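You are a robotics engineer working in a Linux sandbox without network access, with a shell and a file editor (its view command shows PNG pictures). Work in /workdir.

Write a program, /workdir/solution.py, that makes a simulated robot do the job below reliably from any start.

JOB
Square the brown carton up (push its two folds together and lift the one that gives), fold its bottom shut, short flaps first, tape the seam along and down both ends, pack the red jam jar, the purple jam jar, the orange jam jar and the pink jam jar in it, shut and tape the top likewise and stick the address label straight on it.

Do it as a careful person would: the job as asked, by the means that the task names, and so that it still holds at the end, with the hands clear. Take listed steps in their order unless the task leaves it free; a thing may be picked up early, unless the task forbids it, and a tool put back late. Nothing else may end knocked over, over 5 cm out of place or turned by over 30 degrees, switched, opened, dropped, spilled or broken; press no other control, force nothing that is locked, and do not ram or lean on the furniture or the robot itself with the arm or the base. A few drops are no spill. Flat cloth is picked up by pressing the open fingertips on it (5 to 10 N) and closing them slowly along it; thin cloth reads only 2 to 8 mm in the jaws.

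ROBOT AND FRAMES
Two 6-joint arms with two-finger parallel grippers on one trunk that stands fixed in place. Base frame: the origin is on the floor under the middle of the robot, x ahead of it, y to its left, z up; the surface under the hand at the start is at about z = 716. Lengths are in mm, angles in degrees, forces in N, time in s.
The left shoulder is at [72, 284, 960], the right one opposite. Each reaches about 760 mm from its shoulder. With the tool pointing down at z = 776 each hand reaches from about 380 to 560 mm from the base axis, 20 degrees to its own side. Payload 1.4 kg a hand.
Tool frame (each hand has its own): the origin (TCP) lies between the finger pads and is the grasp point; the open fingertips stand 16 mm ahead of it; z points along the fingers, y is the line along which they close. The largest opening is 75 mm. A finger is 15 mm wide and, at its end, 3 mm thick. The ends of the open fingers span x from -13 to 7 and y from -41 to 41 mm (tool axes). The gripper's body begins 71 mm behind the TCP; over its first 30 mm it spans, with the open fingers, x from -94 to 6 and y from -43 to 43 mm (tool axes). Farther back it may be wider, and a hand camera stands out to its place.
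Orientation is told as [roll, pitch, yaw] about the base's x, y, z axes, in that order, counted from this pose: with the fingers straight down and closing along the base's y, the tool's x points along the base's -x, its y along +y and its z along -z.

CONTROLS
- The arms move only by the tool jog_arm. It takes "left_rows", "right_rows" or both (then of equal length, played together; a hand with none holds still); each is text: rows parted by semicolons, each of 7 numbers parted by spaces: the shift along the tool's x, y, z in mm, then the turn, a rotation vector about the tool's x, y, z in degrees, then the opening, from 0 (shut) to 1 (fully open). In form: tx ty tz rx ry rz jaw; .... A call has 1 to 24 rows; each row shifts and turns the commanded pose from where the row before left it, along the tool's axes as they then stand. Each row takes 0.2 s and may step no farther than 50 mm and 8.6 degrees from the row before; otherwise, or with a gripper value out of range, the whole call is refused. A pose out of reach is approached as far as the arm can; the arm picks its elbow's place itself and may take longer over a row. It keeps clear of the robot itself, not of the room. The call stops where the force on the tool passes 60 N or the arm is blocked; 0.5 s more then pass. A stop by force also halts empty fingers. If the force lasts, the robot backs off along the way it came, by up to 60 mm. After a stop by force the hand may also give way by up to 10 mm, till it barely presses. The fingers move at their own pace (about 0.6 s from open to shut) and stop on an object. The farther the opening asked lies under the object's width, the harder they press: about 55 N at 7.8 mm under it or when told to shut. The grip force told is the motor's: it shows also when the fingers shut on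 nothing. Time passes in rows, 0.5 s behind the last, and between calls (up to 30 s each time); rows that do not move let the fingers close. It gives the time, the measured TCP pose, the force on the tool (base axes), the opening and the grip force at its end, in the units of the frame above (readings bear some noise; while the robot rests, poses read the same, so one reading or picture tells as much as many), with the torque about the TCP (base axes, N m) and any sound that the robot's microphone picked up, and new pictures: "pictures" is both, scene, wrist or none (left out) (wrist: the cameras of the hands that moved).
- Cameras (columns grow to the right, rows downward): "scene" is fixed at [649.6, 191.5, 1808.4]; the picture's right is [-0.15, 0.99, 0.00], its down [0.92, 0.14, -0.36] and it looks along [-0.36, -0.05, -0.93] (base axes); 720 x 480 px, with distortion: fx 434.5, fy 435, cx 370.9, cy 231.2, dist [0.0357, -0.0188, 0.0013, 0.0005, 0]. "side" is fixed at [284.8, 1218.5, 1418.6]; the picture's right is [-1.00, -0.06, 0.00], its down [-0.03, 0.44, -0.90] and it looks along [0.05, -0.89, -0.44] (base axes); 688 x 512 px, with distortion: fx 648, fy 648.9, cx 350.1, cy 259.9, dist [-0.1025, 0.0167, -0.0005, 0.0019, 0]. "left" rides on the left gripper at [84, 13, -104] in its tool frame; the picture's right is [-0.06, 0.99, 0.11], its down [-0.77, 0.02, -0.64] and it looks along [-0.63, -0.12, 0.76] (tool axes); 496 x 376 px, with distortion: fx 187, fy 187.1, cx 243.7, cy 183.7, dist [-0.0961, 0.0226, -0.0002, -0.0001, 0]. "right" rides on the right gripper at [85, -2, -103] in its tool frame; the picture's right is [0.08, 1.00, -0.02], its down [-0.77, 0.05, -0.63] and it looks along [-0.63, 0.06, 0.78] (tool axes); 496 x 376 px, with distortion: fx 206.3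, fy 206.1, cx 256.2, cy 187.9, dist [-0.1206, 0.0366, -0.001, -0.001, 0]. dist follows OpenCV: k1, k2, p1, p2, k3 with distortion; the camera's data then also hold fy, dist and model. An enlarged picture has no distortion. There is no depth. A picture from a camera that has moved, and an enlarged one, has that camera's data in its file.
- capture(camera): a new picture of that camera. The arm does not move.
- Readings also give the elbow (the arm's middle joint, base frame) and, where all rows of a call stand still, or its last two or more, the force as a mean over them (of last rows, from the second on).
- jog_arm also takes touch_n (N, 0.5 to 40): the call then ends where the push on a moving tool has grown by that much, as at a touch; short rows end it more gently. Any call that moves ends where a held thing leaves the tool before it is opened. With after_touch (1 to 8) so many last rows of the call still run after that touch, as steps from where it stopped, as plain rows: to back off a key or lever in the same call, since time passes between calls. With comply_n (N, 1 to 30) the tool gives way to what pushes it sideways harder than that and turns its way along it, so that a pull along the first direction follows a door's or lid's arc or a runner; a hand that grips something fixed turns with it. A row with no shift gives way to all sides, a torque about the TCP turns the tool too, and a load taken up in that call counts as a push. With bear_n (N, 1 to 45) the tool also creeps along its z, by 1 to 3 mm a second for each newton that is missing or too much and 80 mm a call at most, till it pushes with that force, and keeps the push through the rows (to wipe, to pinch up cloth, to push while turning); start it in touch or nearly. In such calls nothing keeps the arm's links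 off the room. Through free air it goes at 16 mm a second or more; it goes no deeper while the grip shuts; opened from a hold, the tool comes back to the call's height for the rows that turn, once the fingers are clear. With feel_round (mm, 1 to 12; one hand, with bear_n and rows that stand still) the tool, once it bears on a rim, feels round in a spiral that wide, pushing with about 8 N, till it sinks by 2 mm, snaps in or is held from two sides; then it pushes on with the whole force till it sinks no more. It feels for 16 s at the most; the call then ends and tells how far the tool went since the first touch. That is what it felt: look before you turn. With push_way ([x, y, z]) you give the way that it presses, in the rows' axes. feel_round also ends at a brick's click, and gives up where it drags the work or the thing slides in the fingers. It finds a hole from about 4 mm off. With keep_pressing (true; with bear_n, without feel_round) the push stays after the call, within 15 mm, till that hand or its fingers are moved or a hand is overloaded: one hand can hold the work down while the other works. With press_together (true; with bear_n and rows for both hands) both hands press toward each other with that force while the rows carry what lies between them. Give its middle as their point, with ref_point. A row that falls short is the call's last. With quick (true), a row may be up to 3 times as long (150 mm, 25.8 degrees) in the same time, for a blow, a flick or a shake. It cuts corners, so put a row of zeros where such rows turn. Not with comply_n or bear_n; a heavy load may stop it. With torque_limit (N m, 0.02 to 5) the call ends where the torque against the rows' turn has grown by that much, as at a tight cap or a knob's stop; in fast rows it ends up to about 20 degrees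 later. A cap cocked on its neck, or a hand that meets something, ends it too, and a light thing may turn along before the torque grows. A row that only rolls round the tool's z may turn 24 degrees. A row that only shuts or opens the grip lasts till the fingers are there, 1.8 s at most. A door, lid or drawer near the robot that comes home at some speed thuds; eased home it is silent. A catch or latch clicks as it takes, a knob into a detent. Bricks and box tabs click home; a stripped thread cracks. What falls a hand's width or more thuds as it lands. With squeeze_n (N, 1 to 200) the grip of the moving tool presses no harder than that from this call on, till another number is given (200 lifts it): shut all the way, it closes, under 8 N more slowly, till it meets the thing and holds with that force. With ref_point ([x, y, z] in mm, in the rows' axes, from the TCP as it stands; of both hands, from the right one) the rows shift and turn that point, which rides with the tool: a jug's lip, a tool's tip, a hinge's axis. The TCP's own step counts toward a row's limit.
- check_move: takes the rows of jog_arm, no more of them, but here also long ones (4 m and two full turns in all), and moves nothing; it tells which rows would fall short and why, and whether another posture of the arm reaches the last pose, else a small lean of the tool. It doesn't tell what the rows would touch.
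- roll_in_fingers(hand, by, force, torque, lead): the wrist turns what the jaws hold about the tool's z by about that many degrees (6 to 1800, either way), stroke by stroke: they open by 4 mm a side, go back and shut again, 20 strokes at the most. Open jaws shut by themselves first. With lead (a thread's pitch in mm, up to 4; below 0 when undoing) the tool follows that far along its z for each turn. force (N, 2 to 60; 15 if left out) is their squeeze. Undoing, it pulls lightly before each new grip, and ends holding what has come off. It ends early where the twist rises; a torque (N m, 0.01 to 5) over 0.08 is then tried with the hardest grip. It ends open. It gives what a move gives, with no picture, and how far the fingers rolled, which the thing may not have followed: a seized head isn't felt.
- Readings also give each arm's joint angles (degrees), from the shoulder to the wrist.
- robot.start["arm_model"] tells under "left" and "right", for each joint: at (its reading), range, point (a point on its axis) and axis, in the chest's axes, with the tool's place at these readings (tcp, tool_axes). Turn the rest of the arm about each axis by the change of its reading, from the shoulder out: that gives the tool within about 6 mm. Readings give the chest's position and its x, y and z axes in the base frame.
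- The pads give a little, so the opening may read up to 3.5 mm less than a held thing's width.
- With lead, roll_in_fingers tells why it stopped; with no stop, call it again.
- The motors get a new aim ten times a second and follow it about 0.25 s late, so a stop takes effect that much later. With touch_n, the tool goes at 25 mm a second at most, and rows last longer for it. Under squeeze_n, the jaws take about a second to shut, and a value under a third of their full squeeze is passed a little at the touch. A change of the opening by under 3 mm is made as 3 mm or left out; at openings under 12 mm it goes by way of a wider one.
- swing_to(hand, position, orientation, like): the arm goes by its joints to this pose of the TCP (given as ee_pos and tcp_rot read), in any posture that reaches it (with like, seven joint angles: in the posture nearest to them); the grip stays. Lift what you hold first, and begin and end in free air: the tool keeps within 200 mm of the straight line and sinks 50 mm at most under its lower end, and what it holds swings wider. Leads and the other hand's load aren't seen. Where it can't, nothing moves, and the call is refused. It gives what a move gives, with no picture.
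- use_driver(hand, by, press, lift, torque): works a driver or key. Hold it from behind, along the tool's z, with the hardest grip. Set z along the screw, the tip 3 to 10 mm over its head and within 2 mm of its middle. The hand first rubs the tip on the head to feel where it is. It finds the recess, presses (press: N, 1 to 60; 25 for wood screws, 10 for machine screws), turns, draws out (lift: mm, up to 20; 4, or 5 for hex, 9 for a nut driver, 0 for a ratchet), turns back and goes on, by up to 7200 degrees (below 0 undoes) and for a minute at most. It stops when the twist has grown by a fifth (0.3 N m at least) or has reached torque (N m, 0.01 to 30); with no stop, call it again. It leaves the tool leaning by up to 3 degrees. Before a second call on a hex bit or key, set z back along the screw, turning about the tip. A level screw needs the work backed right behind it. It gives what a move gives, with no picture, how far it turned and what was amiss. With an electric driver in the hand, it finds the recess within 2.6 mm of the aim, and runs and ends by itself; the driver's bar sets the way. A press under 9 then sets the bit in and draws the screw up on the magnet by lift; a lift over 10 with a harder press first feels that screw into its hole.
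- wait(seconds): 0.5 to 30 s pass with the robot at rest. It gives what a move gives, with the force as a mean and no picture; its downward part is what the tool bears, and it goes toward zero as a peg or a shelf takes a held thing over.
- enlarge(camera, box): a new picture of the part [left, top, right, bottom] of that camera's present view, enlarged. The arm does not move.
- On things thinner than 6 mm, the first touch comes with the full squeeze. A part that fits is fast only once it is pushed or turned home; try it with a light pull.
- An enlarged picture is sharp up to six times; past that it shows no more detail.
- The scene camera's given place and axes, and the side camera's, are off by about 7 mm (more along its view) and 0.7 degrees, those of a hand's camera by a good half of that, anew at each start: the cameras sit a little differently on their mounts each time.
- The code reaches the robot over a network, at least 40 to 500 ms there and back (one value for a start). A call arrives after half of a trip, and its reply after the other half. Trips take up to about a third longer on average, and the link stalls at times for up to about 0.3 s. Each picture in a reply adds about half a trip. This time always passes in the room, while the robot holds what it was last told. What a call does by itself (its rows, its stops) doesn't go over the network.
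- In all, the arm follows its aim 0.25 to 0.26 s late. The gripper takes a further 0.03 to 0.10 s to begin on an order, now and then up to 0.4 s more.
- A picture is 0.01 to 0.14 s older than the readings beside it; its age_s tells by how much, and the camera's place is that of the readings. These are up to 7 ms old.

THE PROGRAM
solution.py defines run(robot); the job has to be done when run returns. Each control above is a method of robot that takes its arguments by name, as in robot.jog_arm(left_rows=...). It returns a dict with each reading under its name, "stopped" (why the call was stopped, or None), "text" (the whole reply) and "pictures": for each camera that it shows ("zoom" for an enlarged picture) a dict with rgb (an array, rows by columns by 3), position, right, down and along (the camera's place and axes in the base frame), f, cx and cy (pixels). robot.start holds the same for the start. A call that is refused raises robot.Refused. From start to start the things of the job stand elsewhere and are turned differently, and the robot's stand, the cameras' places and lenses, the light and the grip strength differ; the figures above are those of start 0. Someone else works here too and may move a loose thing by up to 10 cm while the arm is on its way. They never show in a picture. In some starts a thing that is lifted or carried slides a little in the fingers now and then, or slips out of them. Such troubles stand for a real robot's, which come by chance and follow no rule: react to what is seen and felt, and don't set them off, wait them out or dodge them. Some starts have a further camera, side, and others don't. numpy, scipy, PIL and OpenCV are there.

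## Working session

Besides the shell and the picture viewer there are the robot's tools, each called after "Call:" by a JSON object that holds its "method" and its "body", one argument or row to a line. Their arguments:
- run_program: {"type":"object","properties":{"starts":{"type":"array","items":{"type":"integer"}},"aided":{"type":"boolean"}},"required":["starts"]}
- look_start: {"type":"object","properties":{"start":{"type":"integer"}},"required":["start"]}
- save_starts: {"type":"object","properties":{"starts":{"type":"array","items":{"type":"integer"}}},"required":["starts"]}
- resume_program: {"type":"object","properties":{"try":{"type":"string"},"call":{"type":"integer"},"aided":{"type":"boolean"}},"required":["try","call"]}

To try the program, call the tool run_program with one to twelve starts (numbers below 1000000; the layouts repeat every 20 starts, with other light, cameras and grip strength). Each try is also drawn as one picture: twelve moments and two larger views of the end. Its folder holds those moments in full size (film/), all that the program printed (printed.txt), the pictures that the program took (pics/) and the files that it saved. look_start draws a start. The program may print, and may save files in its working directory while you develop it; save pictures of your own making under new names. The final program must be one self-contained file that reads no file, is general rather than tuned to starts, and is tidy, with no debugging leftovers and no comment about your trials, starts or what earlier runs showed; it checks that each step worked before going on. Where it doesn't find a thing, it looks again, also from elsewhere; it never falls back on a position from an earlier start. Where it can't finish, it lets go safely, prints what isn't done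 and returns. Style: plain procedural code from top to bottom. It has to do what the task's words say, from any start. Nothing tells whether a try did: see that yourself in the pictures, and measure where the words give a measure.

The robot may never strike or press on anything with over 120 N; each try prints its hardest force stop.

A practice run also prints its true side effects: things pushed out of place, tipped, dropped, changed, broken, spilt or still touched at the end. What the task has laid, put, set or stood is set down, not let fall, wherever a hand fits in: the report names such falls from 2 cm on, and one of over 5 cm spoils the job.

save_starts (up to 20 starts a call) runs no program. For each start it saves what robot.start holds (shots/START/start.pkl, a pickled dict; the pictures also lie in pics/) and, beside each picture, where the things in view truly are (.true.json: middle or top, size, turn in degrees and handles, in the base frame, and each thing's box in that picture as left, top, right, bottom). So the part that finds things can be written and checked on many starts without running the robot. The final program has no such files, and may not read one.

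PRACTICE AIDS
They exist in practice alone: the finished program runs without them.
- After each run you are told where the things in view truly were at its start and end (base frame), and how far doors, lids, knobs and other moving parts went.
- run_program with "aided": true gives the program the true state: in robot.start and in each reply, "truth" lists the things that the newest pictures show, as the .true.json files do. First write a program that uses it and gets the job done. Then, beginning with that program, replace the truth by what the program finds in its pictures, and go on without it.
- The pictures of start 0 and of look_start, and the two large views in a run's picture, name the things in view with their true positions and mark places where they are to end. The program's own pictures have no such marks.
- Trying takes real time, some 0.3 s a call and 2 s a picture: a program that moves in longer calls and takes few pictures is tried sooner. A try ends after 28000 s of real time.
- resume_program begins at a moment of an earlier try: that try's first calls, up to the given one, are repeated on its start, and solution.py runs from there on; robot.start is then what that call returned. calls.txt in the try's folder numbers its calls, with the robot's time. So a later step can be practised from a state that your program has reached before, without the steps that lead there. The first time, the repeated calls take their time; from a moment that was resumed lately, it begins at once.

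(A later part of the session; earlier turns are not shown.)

```bash
cd /workdir && cat src/h_tape.py
```

```text
# ---------------------------------------------------------------- the tape gun

GUN_BULK = np.vstack([GUN_BALLS + (0, 0, GUN_HEIGHT, 0), [(*point, 0) for point in (HUB, ROLLER, vec(-10, -15, 0))]])


def gun_grasp(for_taping, jaw):
    """The left hand on the gun's handle. For taping it has to sit the other way round, for which the gun must lie across the arm's way."""
    point, R = (vec(-44, -17, -3), lean(X, 8, X)) if for_taping else (vec(-44, -17, 5), lean(X, 3, -X))
    return [hold("left", point, R, jaw, at=0 * X)]


def gun_in_hand(grasp):
    """The gun's frame in the tool's axes, as a grasp should leave it."""
    _, point, R, *_ = grasp[0]
    return -point @ R, R.T


def see_gun(robot):
    S["gun"] = search(robot, "tape gun", find_gun, "left")
    S["things"]["gun"] = gun_boxes(S["gun"])
    return gun_frame(S["gun"])


def gun_lies_at(robot, place):
    see_gun(robot)
    log("gun off", fm(S["gun"] - place))  #DEV
    return norm((S["gun"] - place)[:2]) < 45 and abs(wrap(S["gun"][2] - place[2])) < 20


def slide_gun(robot, by):
    """Slides the gun under a fingertip on its hub, for places where something is in the way of a grasp."""
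    def finger(along=0.0, down=0.0, onward=0.0):
        middle, A = gun_frame(S["gun"])
        point = middle + A @ HUB + 26 * UP + by * along - 12 * unit(by)
        return [hold("left", point, outward("left", point), 0.0, unit(by) * onward - UP * down)]

    reach(robot, ROOM, shifted(finger(), 70 * UP))
    see_gun(robot)
    reach(robot, ROOM, shifted(finger(), 70 * UP))
    work(robot, ROOM, shifted(finger(), 30 * UP), finger(), finger(0, 20), finger(0, 20, 12), finger(1, 20, 12), finger(1, 15), finger(1),
         shifted(finger(1), 70 * UP), step=9)
    peek_gun(robot, "slid")  #DEV
    see_gun(robot)


def short_of_room(place):
    """How much farther out than at a place the gun has to lie for the hand to get round its handle."""
    return next((out for out in range(0, 100, 5) if ease(moved(gun_frame(place + out * X), gun_grasp(False, 1.0)), S["things"]) > 8), 0)


def grip_gun(robot, frame, grasp):
    """Shuts the fingers on the handle; a little higher up, if they catch the wide plate under it."""
    grip(robot, 0.0)
    for rise in (5, 10):
        if opening("left") > 45:
            log("plate", opening("left"))  #DEV
            grip(robot, 1.0)
            work(robot, ROOM, shifted(with_jaw(moved(frame, grasp), 1.0), rise * UP))
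            grip(robot, 0.0)
    if not 12 < opening("left") < 40:
        raise Trouble("the tape gun was missed")
    S["in hand"] = origin, A = gun_in_hand(grasp)
    S["things"].pop("gun")
    take_up(frame, grasp, carried(origin, A, GUN_BALLS), 4, origin + A @ vec(16, -15, 0))


def take_gun(robot, for_taping):
    around, shifts = gun_grasp(for_taping, 1.0), grid(range(-75, 76, 10), range(-75, 76, 10), [0])
    if not for_taping and short_of_room(S["gun"]):
        slide_gun(robot, (short_of_room(S["gun"]) + 15) * X)
    if S["failures"] and ease(moved(gun_frame(S["gun"]), around), ("gun",)) < 7:
        place, _ = best_place(S["gun"] + shifts, GUN_BULK, [shifted(around, GUN_HEIGHT * UP)], ("gun",), norm(shifts) / 3, 0)
        slide_gun(robot, place - S["gun"])
    frame = approach(robot, gun_frame(S["gun"]), shifted(around, 75 * UP), see_gun)
    work(robot, frame, shifted(around, 50 * UP), around)
    grip_gun(robot, frame, gun_grasp(for_taping, 0.0))
    work(robot, frame, shifted(gun_grasp(for_taping, 0.0), 40 * UP))
    peek_gun(robot, "taken")  #DEV


def lay_gun(robot, for_taping, place):
    frame = gun_frame(place)
    reach(robot, frame, shifted(gun_grasp(for_taping, 0.0), 40 * UP), step=22)
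    work(robot, frame, gun_grasp(for_taping, 0.0), step=8)
    let_loose("left")
    work(robot, frame, gun_grasp(for_taping, 0.0))
    grip(robot, 0.8)
    work(robot, frame, shifted(gun_grasp(for_taping, 0.8), 75 * UP))
    S["gun"], S["things"]["gun"] = place, gun_boxes(place)
    peek_gun(robot, "laid")  #DEV


def find_fallen_gun(robot, view):
    """The gun's place and how it is rolled, from pictures taken round what looks like its handle; or None."""
    seen = from_above(view, red, 35) * (S["on table"] > -100) * (norm(table_grid(MAP_X, MAP_Y) - BASE["left"]) < 700)
    score, handle = best_match(seen, lambda x, y: 3 * oblong(x, y, 120, 24) - oblong(x, y, 120, 56), np.arange(0, 180, 5), 72)
    log("handle", fm(handle), "%.2f" % score)  #DEV
    if score < 0.34:
        return None
    (middle, A), found = lying(handle, 40), []
    S["things"]["gun"] = [(middle, A, vec(240, 70, 70))]
    views = [look(robot, "scene", middle, 260), *close_views(robot, "left", middle + grid(range(-200, 201, 50), (-40, 40), [10]) @ A.T, (0.5, 1), 6)]
    for rolled, turned in itertools.product(GUN_RESTS, (0, 180)):
        places = handle + grid(range(-20, 21, 5), range(-20, 21, 5), turned + np.arange(-9, 10, 3))
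        places -= gun_frame(places, rolled)[1] @ HANDLE * (1, 1, 0)
        likeness = gun_likeness(views, *gun_frame(places, rolled)) * (on_map(S["on table"], places) > 0)
        found.append((likeness.max(), rolled, *places[np.argsort(likeness)[-4:]].mean(axis=0)))
    log("fallen gun", *map(fm, sorted(found)[::-1][:2]))  #DEV
    likeness, rolled, *place = max(found)
    return (vec(*place), rolled) if likeness > 40 else None


def roll_gun(robot, place, rolled, by):
    """Takes the gun from above by its handle, and rolls it through most of a quarter turn on a free spot.
    It settles between the open fingers while they turn back up round the handle."""
    def grasp(side, slant, sway):
        R = about(0, sway - rolled) @ lean(X, slant, side * X)
        return [hold("left", HANDLE + (12 + 9 * side) * X - 2 * R[:, 2], R, at=0 * X)]

    def from_the_top(frame, holds, jaw=0.85):
        return [shifted(with_jaw(moved(frame, holds), jaw), rise * UP) for rise in (110, 55, 0)]

    frame = middle, A = gun_frame(place, rolled)
    S["things"]["gun"] = gun_boxes(place, rolled)[1:] + [(middle - 27 * A[:, 2], A, vec(40, 29, 1))]
    options = sorted(grid((1, -1), (0, 15, -15, 30), (0, 12, -12, 24, -24)), key=lambda option: np.abs(option - X) @ (10, 0.3, 1))
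    *option, sway = easiest(options, lambda option: from_the_top(frame, grasp(*option)), 10, ())
    high, low, around = from_the_top(frame, grasp(*option, sway))
    log("roll", sway, fm(option), round(ease(high + low + around, ())))  #DEV
    reach(robot, ROOM, high)
    home_in(robot, ROOM, low)
    work(robot, ROOM, around, step=8)
    grip_gun(robot, frame, grasp(*option, sway))
    work(robot, ROOM, with_jaw(high, 0.0))
    peek_gun(robot, "raised")  #DEV
    tilt = by * (0.88 if rolled + by else 0.72)
    A = about(1, -5) @ about(0, rolled + tilt)
    spheres = carried(0 * X, A, GUN_BALLS)
    tilted = vec(0, by / 9, (spheres[:, 3] - spheres[:, 2]).max() - 8), A
    down = moved(tilted, grasp(*option, 0))
    way_out = from_the_top((tilted[0] * (1, -1, 1) - 20 * X, A), grasp(*option, -tilt), 1.0)[::-1]
    places = grid(np.arange(320, 640, 16), np.arange(-40, 640, 16), np.arange(-50, 51, 10) - by)
    places[:, 2] += atan(*(places - BASE["left"]).T[1::-1])
    bulk = np.vstack([GUN_BULK + (0, 25, 0, 0), GUN_BULK - (0, 25, 0, 0), (*HANDLE, 0)])
    goal = lying(best_place(places, bulk, [down, *way_out], cost=norm((places - S["park"])[:, :2]) / 40, leeway=0)[0], 0)
    log("goal", fm(goal[0]), fm(rotvec(goal[1])))  #DEV
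    reach(robot, goal, shifted(down, 60 * UP), step=22)
    work(robot, goal, down, step=8)
    let_loose("left")
    work(robot, goal, down)
    peek_gun(robot, "down")  #DEV
    grip(robot, (opening("left") + 20) / 75)
    work(robot, goal, *way_out)
    peek_gun(robot, "rolled")  #DEV


def right_gun(robot):
    """Rolls a gun that has fallen on its edge or its back over, till it lies as it should."""
    for _ in range(4):
        if find_gun(robot, overview(robot)) is not None:
            return
        place, rolled = search(robot, "tape gun", find_fallen_gun, "left", S["scene"])
        if not rolled:
            return
        roll_gun(robot, place, rolled, -90 * np.sign(rolled))


def roller_hold(x, z, slant, push=0 * X, y=0.0):
    """The gun with its roller at a place over the seam, its nose slanting down and back."""
    origin, A = S["in hand"]
    nose, back = -vec(cos(slant), 0, sin(slant)), vec(-sin(slant), 0, cos(slant))
    return [hold("left", vec(x, y, z), np.column_stack([nose, back, np.cross(nose, back)]) @ A.T, 0.0, vec(*push), origin + A @ (ROLLER + vec(0, -2.5, 2)))]


def tape_ran():
    """Whether tape was heard to come off the roll, and not to part, since this was last asked."""
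    heard, S["heard"] = S["heard"], []
    return "rip" in heard and "snap" not in heard


def tape_near_half(robot, frame):
    """Rolls the tape up the near wall and on to the middle of the seam.
    Gives the carton's frame as the roller felt it, and whether the tape ran on the wall and on the seam."""
    home_in(robot, frame, roller_hold(-100, 90, 76, y=70) + roller_hold(-135, 75, 74, y=35), step=15)
    home_in(robot, frame, roller_hold(-135, 45, 76, y=20) + roller_hold(-134, 8, 78))
    frame = home_in(robot, frame, roller_hold(-121, 8, 82) + roller_hold(-115.5, 8, 82, (5, 0, 0)), X)
    peek_gun(robot, "press", frame)  #DEV
    S["heard"].clear()
    home_in(robot, frame, roller_hold(-115.5, 20, 82, (5.5, 0, 1)) + roller_hold(-115.5, 42, 80, (5, 0, 1))
            + roller_hold(-112, 60, 75, (3, 0, 0.5)) + roller_hold(-90, 66, 73), step=6)
    on_wall = (S["heard"][-2:] == ["rip"] * 2) | tape_ran()
    frame = home_in(robot, frame, roller_hold(-87, 62, 74, (0.5, 0, -6)) + roller_hold(-42, 62, 76, (0.5, 0, -6)), UP, step=6)
    peek_gun(robot, "half", frame)  #DEV
    return frame, on_wall, tape_ran()


def tape_far_half(robot, frame):
    """Rolls the tape on to the seam's end and down the far wall, and tips the gun till its blade cuts. Tells whether it did."""
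    frame = home_in(robot, frame, roller_hold(30, 62, 65, (0.5, 0, -6)) + roller_hold(55, 62, 50, (0.5, 0, -6)), UP, degrees=3)
    home_in(robot, frame, roller_hold(88, 62, 32, (0, 0, -5)) + roller_hold(108, 62, 30, (0, 0, -2)) + roller_hold(124, 56, 30) + roller_hold(124, 40, 30), degrees=3)
    on_top = tape_ran()
    frame = home_in(robot, frame, roller_hold(115.5, 39, 32, (-5, 0, -1)), X)
    peek_gun(robot, "wall", frame)  #DEV
    S["heard"] = [sound for sound in S["heard"] if sound != "rip"]
    work(robot, frame, roller_hold(115.5, 24, 32, (-5, 0, -1)), step=8)
    whole = on_top and "snap" not in S["heard"]
    home_in(robot, frame, roller_hold(115.5, 10, 32, (-5, 0, -1)))
    whole, S["heard"] = whole and S["heard"][:1] == ["rip"], S["heard"][-1:]
    for slant in (50, 56, 62, 68):
        if "snap" not in S["heard"]:
            work(robot, frame, roller_hold(115.5, 12, slant, (-5, 0, -1)), step=8, degrees=3)
    peek_gun(robot, "cut", frame)  #DEV
    work(robot, frame, roller_hold(115.5, 12, 50), roller_hold(140, 15, 45), roller_hold(140, 100, 45), step=8)
    return whole and "snap" in S["heard"]


def tape_seam(robot):
    """Lays one strip of tape up the near wall, along the seam and down the far wall. The right hand holds the carton and makes way for it."""
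    making_way = [seam_holder(16), seam_holder(0), shifted(seam_holder(0), vec(8, -10, 15)), shifted(side_holder(0), vec(20, 0, 15)), side_holder(0), side_holder(14)]
    for off in (0, 0, 6, -6):
        middle, A = see_standing(robot, (), ("left",))
        take_gun(robot, True)
        reach(robot, (middle, A), roller_hold(-60, 100, 78, y=170), step=25)
        frame, on_wall, on_seam = tape_near_half(robot, (middle + off * A[:, 1], A))
        if on_seam:
            work(robot, (middle, A), *making_way, step=8)
            S["taped"] = tape_far_half(robot, frame) and on_wall
            work(robot, frame, roller_hold(20, 150, 60, y=170), step=25)
        else:
            work(robot, frame, roller_hold(-42, 62, 76), roller_hold(-42, 100, 90), roller_hold(-60, 100, 78, y=170))
        lay_gun(robot, True, S["park"])
        if S["taped"]:
            return work(robot, frame, side_holder(0), shifted(side_holder(0), vec(0, -50, 70)))
        if on_seam:
            work(robot, see_standing(robot, (), ("left",)), *making_way[::-1], step=8)
    raise Trouble("the tape did not run from end to end")


# ---------------------------------------------------------------- turning the carton over

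def pivot_frame():
    """Where the long walls are taken to turn the carton over, while it stands on its flaps or has got as far as its end."""
    middle, A = carton_frame()
    if S["carton"][TIP] < 45:
        return middle + A @ vec(0, 60, 25), A @ about(2, -90)
    return middle + A @ vec(-25, 0, -60), A


def is_turned(robot):
    """Whether the carton stands on its bottom. On its flaps it has the same outline, so a finger feels for the opening."""
    on_bottom, on_end = (resting(lying(S["spot"], height)[0], (S["spot"][2] + tipped, 90 - tipped, tipped), 90, 90, np.zeros(4))
                         for height, tipped in ((ON_BOTTOM, 0), (HALF_LONG + CARD / 2, 90)))
    note_carton(on_bottom)
    watch_carton(robot)
    frame, feeler = see_standing(robot, others=[on_end]), [hold("right", vec(-35, -20, ON_FLAPS - 18), lean(X, 15, -X))]
    if S["carton"][TIP] < 45:
        return False
    swing(robot, aside("left"))
    reach(robot, frame, shifted(feeler, 60 * UP))
    work(robot, frame, feeler, step=8)
    shut = lag_of(frame, *feeler)[2] < -11
    log("feeler", fm(lag_of(frame, *feeler)))  #DEV
    work(robot, frame, shifted(feeler, 60 * UP))
    if shut:
        note_carton(resting(frame[0] + (ON_FLAPS - ON_BOTTOM) * UP, (S["carton"][YAW], 90, 0), 90, 0, np.full(4, 90)))
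    return not shut


def turn_over(robot):
    """Lifts the carton by two points off its middle of mass, so that its bottom swings down, and sets it down on that."""
    if S["failures"] and is_turned(robot):
        return
    ready = wall_clamp(0, S["table"] + 214 - pivot_frame()[0][2], 0, 40)
    frame, goal = approach(robot, pivot_frame(), ready, lambda robot: see_standing(robot) and pivot_frame()), lying(S["spot"], 0)
    work(robot, frame, wall_clamp(0, 0, 0, 30), wall_clamp(0, 0, 0), wall_clamp(0, 0, 5), step=10)
    work(robot, goal, wall_clamp(-45, 190, 5, 0, 0.5), step=10)
    S["reading"] = robot.wait(seconds=3)
    for x, z in ((-45, 165), (-10, 140), (25, 106)):
        log("between", round(norm(fingertip("left") - fingertip("right"))))  #DEV
        if norm(fingertip("left") - fingertip("right")) < 2 * HALF_SHORT - 12:
            raise Trouble("the carton has slipped from the fingers")
        work(robot, goal, wall_clamp(x, z, 5), step=6)
    work(robot, goal, wall_clamp(25, 110, 0), wall_clamp(25, 115, 0, 35), wall_clamp(25, 230, 0, 45))
    if not is_turned(robot):
        raise Trouble("the carton has not turned over")


# ---------------------------------------------------------------- where to work

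def work_spot():
    """Where on the table the standing carton can be folded, taped and turned over."""
    S["in hand"] = gun_in_hand(gun_grasp(True, 0.0))
    stages = [[far_pinch(0.7)], shifted([near_folder(0, 0)], -30 * X), shifted([left_folder(0, 0)], 30 * Y), shifted(right_bender(0, 0.6), 0, 30),
              right_bender(46, 0.0), [both_holder(5), near_holder(90, 6)], [left_folder(90, 11), right_finger(90, 9, 50)], side_holder(14)]
    stages += [roller_hold(*at) for at in ((-130, 75, 78, 0 * X, 35), (-125, 5, 82), (-20, 62, 76), (128, 62, 30), (128, -3, 32), (115, -3, 54))]
    stages += [roller_hold(*at) + seam_holder(16) for at in ((-113, 48, 79), (-134, 8, 78))]
    stages = [moved((height * UP, np.eye(3)), stage) for height in (ON_FLAPS, ON_BOTTOM) for stage in stages]
    bulk = grid(np.linspace(-104, 104, 5), np.linspace(-79, 79, 4), (0, 60, 170), [10])
    places = grid(np.arange(380, 480, 10), np.arange(-130, 170, 10), np.arange(16, 50, 4))
    return best_place(places, bulk, stages, ("carton",), norm((places - (425, -40, 28)) * (1, 0.4, 3)) / 10)[0]


def gun_park():
    """Where the gun can lie across the left arm's way, clear of the carton as it is squared up and as it stands."""
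    stages = [shifted(gun_grasp(for_taping, 0.8), height * UP) for for_taping in (False, True) for height in (GUN_HEIGHT, 100)]
    places = grid(np.arange(200, 620, 16), np.arange(100, 640, 16), np.r_[-132:-30:8, 40:140:8])
    del S["things"]["gun"]
    middle, A = lying(squaring_place()[0], 60)
    S["things"]["work"] = [(middle + 20 * A[:, 0], A, vec(235, 130, 60)), (*lying(S["spot"] - (0, 0, 6), 100), vec(125, 100, 100))]
    best, _ = best_place(places, GUN_BULK, stages, (), norm(places - S["gun"]) / 40, -10)
    S["things"].update(work=[], gun=gun_boxes(S["gun"]))
    return best
```

```bash
cd /workdir && cat src/d_survey.py; grep -n "gun" runs/125_start191/log.txt | head -40
```

```text
# ---------------------------------------------------------------- getting to know the arms

def survey_postures(robot, hand, points, steepness, distance, count):
    """Postures far apart from each other, on the hand's own side, from which its camera sees some points."""
    view, side = look(robot, hand), 1 if hand == "left" else -1
    q = np.random.default_rng(1).uniform((-60, -15, 40, -78, 25, -112), (60, 85, 165, 78, 155, 112), (30000, 6))
    spheres = balls(hand, q)
    q = q[(room(spheres, hand).min(axis=0) > 40) & ((side * spheres[..., 1] - spheres[..., 3]).min(axis=1) > 45)]
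    p, R = forward(hand, view["arms"][hand][0])
    eye, A = R.T @ (view["eye"] - p), R.T @ view["axes"]
    sights = []
    for p, R, spheres in zip(*forward(hand, q), balls(hand, q)):
        trial = dict(view, eye=p + R @ eye, axes=R @ A, balls=spheres[:16])
        away = trial["eye"] - points.mean(axis=0)
        steep = unit(away)[2]
        sights.append(in_sight(trial, points).mean() - 3 * abs(steep - np.clip(steep, *steepness)) - max(0, norm(away) - distance) / 300)
    q = q[np.array(sights) >= min(0.78, np.sort(sights)[-60])]
    scaled, chosen = q / vec(25, 25, 30, 40, 35, 70), [0]
    for _ in range(count):
        chosen.append(norm(scaled[:, None] - scaled[chosen]).min(axis=1).argmax())
    return sorted(q[chosen[1:]], key=lambda one: one[5])


def sighting(view):
    """The flat carton's pose in a camera's own axes, with the weights that its six numbers deserve, or None."""
    doubt = np.r_[30, 30, 30, 5, 5, 5, np.zeros(9)]
    numbers, cover, share = fit([develop(view)], brown, upper_face, S["carton"], doubt, (60, 30, 15, 8, 4, 4))
    log("sight", view["n"], view["camera"], fm((numbers - S["carton"])[:6], 1), fm(np.sqrt(np.diag(cover)), 1), "%.2f" % share)  #DEV
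    if share < 0.6:
        return None
    A, arm = carton_axes(numbers), np.radians(numbers[PLACE] - view["eye"])
    spin, wobble = np.eye(6), np.eye(6)
    spin[3:, 3:], wobble[:3, 3:] = A[:, [2, 0, 1]], np.cross(arm, np.eye(3))
    cover = 2 * spin @ cover @ spin.T + wobble * vec(0.7, 0.7, 0.7, 0.15, 0.15, 0.15) ** 2 @ wobble.T * (view["camera"] in HANDS)
    return view, (numbers[PLACE] - view["eye"]) @ view["axes"], view["axes"].T @ A, np.linalg.inv(np.linalg.cholesky(cover))


def calibrate(views):
    """Finds the arms' and the cameras' errors that make all pictures agree on the flat carton. Gives the pictures that do."""
    sightings = [found for found in map(sighting, views) if found]
    # For each arm: the joints' offsets, the base's shift and tilt, the camera's shift and turn. Then the scene camera's, and the hand cameras' scale.
    usual = np.r_[np.tile(np.r_[0, 0.25, 0.3, np.zeros(7), -0.7, np.zeros(6)], 2), np.zeros(6), 1.008]
    spread = np.r_[np.tile(np.repeat([0.5, 2.2, 20, 0.3, 3, 0.25], [3, 3, 3, 2, 3, 3]), 2), 4, 4, 10, 0.45, 0.45, 0.45, 0.01]

    def misses(x):
        parts = [(x[4:] - usual) / spread]
        S["carton"][:4], S["mount"]["scene"] = x[:4], x[38:44]
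        for hand, arm in zip(HANDS, x[4:38].reshape(2, -1)):
            S["offsets"][hand], S["mount"][hand] = arm[:6], arm[11:]
            S["base"][hand] = BASE[hand] + arm[6:9], from_rotvec(vec(*arm[9:11], 0))
            ahead = BASE[hand] + vec(280, 0, -100)
            parts.append((forward(hand, joints(hand, *rectified(hand, ahead, DOWN_POSE)) + arm[:6])[0] - ahead - 3 * UP) / 4)
        for view, place, A, weights in sightings:
            eye, C = camera_pose(view)
            parts.append(weights @ np.r_[eye + C @ place * x[44] ** (view["camera"] in HANDS) - x[:3], rotvec(C @ A @ about(2, -x[3]))])
        return np.concatenate(parts)

    solved = least_squares(misses, np.r_[S["carton"][:4], usual], loss="soft_l1", f_scale=2.0, ftol=1e-4, x_scale=np.r_[5, 5, 5, 1, spread])
    left_over = norm(misses(solved.x)[len(usual) + 6:].reshape(-1, 6))
    S["table"] = S["carton"][2] - CARD / 2
    log("calib", fm(S["carton"][:4], 1), fm(left_over), "scale %.3f" % solved.x[44], *[fm(a, 1) for a in solved.x[4:38].reshape(2, -1)])  #DEV
    return [view for (view, *_), miss in zip(sightings, left_over) if miss < 8]


def overview(robot, hands=HANDS):
    """A picture of the whole table, with the arms out of the way."""
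    swing(robot, **{hand: aside(hand) for hand in hands})
    S["scene"] = look(robot, "scene")
    return S["scene"]


def watching(hand, point, aside=0.0):
    """A waypoint from which a hand's camera, held high and some degrees to the side, looks toward a place."""
    way = about(2, aside) @ unit((point - BASE[hand]) * (1, 1, 0))
    place = vec(*(BASE[hand] + 270 * way)[:2], S["table"] + 290)
    return tip(hand, place, lean(way, 22, about(2, -1.5 * aside) @ -way))


def other_views(robot, hand):
    """Pictures from above and from a hand's camera, with that hand in one place after the other."""
    yield overview(robot, [hand])
    for y in (150, 450, 900):
        swing(robot, **{hand: watching(hand, vec(450, y if hand == "left" else -y, 0))})
        yield from (look(robot, camera) for camera in (hand, "scene"))


def close_views(robot, hand, points, steepness, count):
    for q in survey_postures(robot, hand, points, steepness, 260, count):
        swing(robot, **{hand: (*forward(hand, q), 0.0)})
        yield look(robot, hand)


def search(robot, name, finder, hand, view=None):
    """What a finder gives from the picture at hand, or else from other views."""
    for view in itertools.chain([view or look(robot, "scene")], other_views(robot, hand)):
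        found = finder(robot, view)
        if found is not None:
            return found
    raise Trouble("the %s was not found" % name)


def get_to_know_arms(robot):
    """Looks at the flat carton from many postures, which shows the arms' and cameras' errors and the table's height."""
    S["things"] = {"low things": [(vec(500, 0, 700), np.eye(3), vec(500, 900, 130))], "placard": [(vec(900, 0, 700), np.eye(3), vec(320, 900, 320))],
                   "bench": [(vec(300, -900, 700), np.eye(3), vec(600, 440, 200))]}
    grip(robot, 0.0, 0.0)
    for _ in range(3):
        S["carton"] = search(robot, "carton", lambda _, view: find_flat_carton(view), "left", overview(robot))
        middle = S["carton"][PLACE] + 75 * carton_axes(S["carton"])[:, 0]
        views = [look(robot, "scene", middle, 260)]
        angles = np.arange(0, 360, 15)
        rim = np.column_stack([np.clip(250 * cos(angles), -180, 180), np.clip(180 * sin(angles), -130, 130), 0 * angles])
        for pair in zip(*[survey_postures(robot, hand, middle + rim @ carton_axes(S["carton"]).T, (0.55, 1), 480, 12) for hand in HANDS]):
            swing(robot, *[(*forward(hand, q), 0.0) for hand, q in zip(HANDS, pair)])
            S["reading"] = robot.wait(seconds=0.5)
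            views += [look(robot, hand) for hand in HANDS]
        calibrate(views)
        good = calibrate(views)
        tints = {camera: [view["tint"] for view in good if view["camera"] == camera] for camera in S["mount"]}
        if tints["scene"] and min(len(tints[hand]) for hand in HANDS) >= 8:
            S["tint"] = {camera: np.median(seen, axis=0) for camera, seen in tints.items()}
            return
    raise Trouble("the pictures of the carton do not agree")


def floor_under(point):
    return TRAY_FLOOR * (box_gap(vec(*point[:2], S["table"] + 8, 0)[None], *tray_boxes(S["tray"])[0]) < 0)


def find_jars(robot, view, count, clearness=0.48):
    """The lids of up to so many jars that stand about the tray or else beside the carton; their size tells their height."""
    def lowered(lid):
        scale = (view["eye"][2] - S["table"] - floor_under(lid) - JAR_SHAPE * np.mean(lids, axis=0)[3]) / (view["eye"][2] - lid[2])
        return vec(*view["eye"], 0) * (1 - scale) + lid * scale

    lids = []
    for around in (lying(S["tray"], 40)[0], carton_frame()[0]):
        if len(lids) < count:
            seen = find_lids(look(robot, "scene", around, 210) if view["camera"] == "scene" else view, around, 210, 72, clearness=clearness)
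            more = [lid for lid in seen if box_gap(lid[None], *carton_frame(), HALF_BULK) > -35 and all(norm(lid - known) > 40 for known in lids)]
            lids = (lids + more)[:count]
    return list(map(lowered, lids))


def jar_boxes(lids):
    return [(lid[:3] - UP * 37, about(2, yaw), vec(27, 12, 37)) for lid in lids for yaw in (0, 45, 90, 135)]


def see_jars(robot, view, count):
    def all_of_them(robot, view):
        lids = find_jars(robot, view, count)
        return lids if len(lids) == count else None

    S["tray"] = search(robot, "tray", find_tray, "right", view)
    lids = search(robot, "set of jars", all_of_them, "right", view)
    S["things"].update(tray=tray_boxes(S["tray"]), jars=jar_boxes(lids))
    return lids


def take_stock(robot):
    """Finds all things on the table."""
    view = overview(robot)
    S["on table"] = find_table(view)
    S["gun"] = search(robot, "tape gun", find_gun, "left", view)
    S["label"] = search(robot, "label", find_label, "left", view)
    see_jars(robot, view, 4)
    S["things"] = {"gun": gun_boxes(S["gun"]), "feeder": feeder_boxes(S["label"]), "tray": S["things"]["tray"], "jars": S["things"]["jars"]}
    known = covered(view, joined(carton_slabs(S["carton"]), *[slab(*box) for boxes in S["things"].values() for box in boxes]), 10)
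    S["things"].update(placard=find_placard(view, known), cloth=find_cloth(view), bench=find_bench())
56:[61] gun (368.4,206.9,-20.4) 0.86 0.90 0.12
64:[63] ===== 1 lay the tape gun ready 117
65:[68] gun (368.3,206.9,-20.4) 0.86 0.90 0.12
148:[214] gun (549.1,439.3,-52.7) 0.61 0.66 0.73
149:[219] gun (552.4,443.2,-60.4) 0.76 0.90 0.24
150:[222] gun (548.9,439.1,-52.3) 0.56 0.64 0.60
151:[227] gun (552.4,443.3,-60.4) 0.76 0.90 0.23
152:[227] TROUBLE the thing does not stay in its place shut_and_tape:2557 tape_seam:2118 take_gun:1971 approach:1258
161:[249] gun (552.4,443.3,-60.4) 0.76 0.90 0.24
162:[251] gun (552.4,443.3,-60.3) 0.77 0.90 0.22
163:[251] gun off (0,-9,-0)
173:[276] gun (549.3,439.4,-53.0) 0.58 0.66 0.60
174:[281] gun (552.3,443.3,-60.3) 0.76 0.90 0.21
175:[284] gun (552.4,443.2,-60.3) 0.55 0.84 0.20
333:[553] gun (545.8,447.3,-53.8) 0.59 0.63 0.54
334:[558] gun (548.5,450.6,-60.3) 0.74 0.92 0.23
335:[561] gun (545.7,447.2,-53.7) 0.59 0.64 0.67
336:[566] gun (548.6,450.6,-60.3) 0.74 0.92 0.21
337:[566] TROUBLE the thing does not stay in its place shut_and_tape:2557 tape_seam:2118 take_gun:1971 approach:1258
345:[588] gun (548.5,450.6,-60.3) 0.74 0.94 0.22
346:[590] gun (548.6,450.6,-60.3) 0.74 0.92 0.22
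347:[590] gun off (-3,-1,-0)
357:[615] gun (545.4,446.7,-52.9) 0.57 0.66 0.68
358:[620] gun (548.6,450.6,-60.3) 0.74 0.92 0.22
359:[623] gun (545.3,446.6,-52.6) 0.57 0.64 0.60
360:[628] gun (548.6,450.6,-60.3) 0.74 0.92 0.22
361:[628] TROUBLE the thing does not stay in its place shut_and_tape:2557 tape_seam:2118 take_gun:1971 approach:1258
369:[650] gun (548.6,450.6,-60.3) 0.74 0.92 0.23
370:[652] gun (548.5,450.6,-60.3) 0.74 0.92 0.22
371:[652] gun off (-3,-1,-0)
381:[677] gun (544.7,445.9,-51.4) 0.56 0.64 0.78
382:[682] gun (548.5,450.6,-60.3) 0.74 0.94 0.22
383:[685] gun (544.6,445.7,-51.1) 0.56 0.65 0.95
384:[690] gun (548.5,450.6,-60.3) 0.74 0.92 0.23
385:[690] TROUBLE the thing does not stay in its place shut_and_tape:2557 tape_seam:2118 take_gun:1971 approach:1258
392:[711] gun (548.6,450.6,-60.3) 0.74 0.92 0.22
393:[713] gun (548.5,450.6,-60.3) 0.74 0.92 0.22
394:[713] gun off (-3,-1,-0)
405:[739] gun (544.6,445.7,-51.1) 0.56 0.63 0.79
406:[744] gun (548.6,450.6,-60.3) 0.74 0.92 0.21
```

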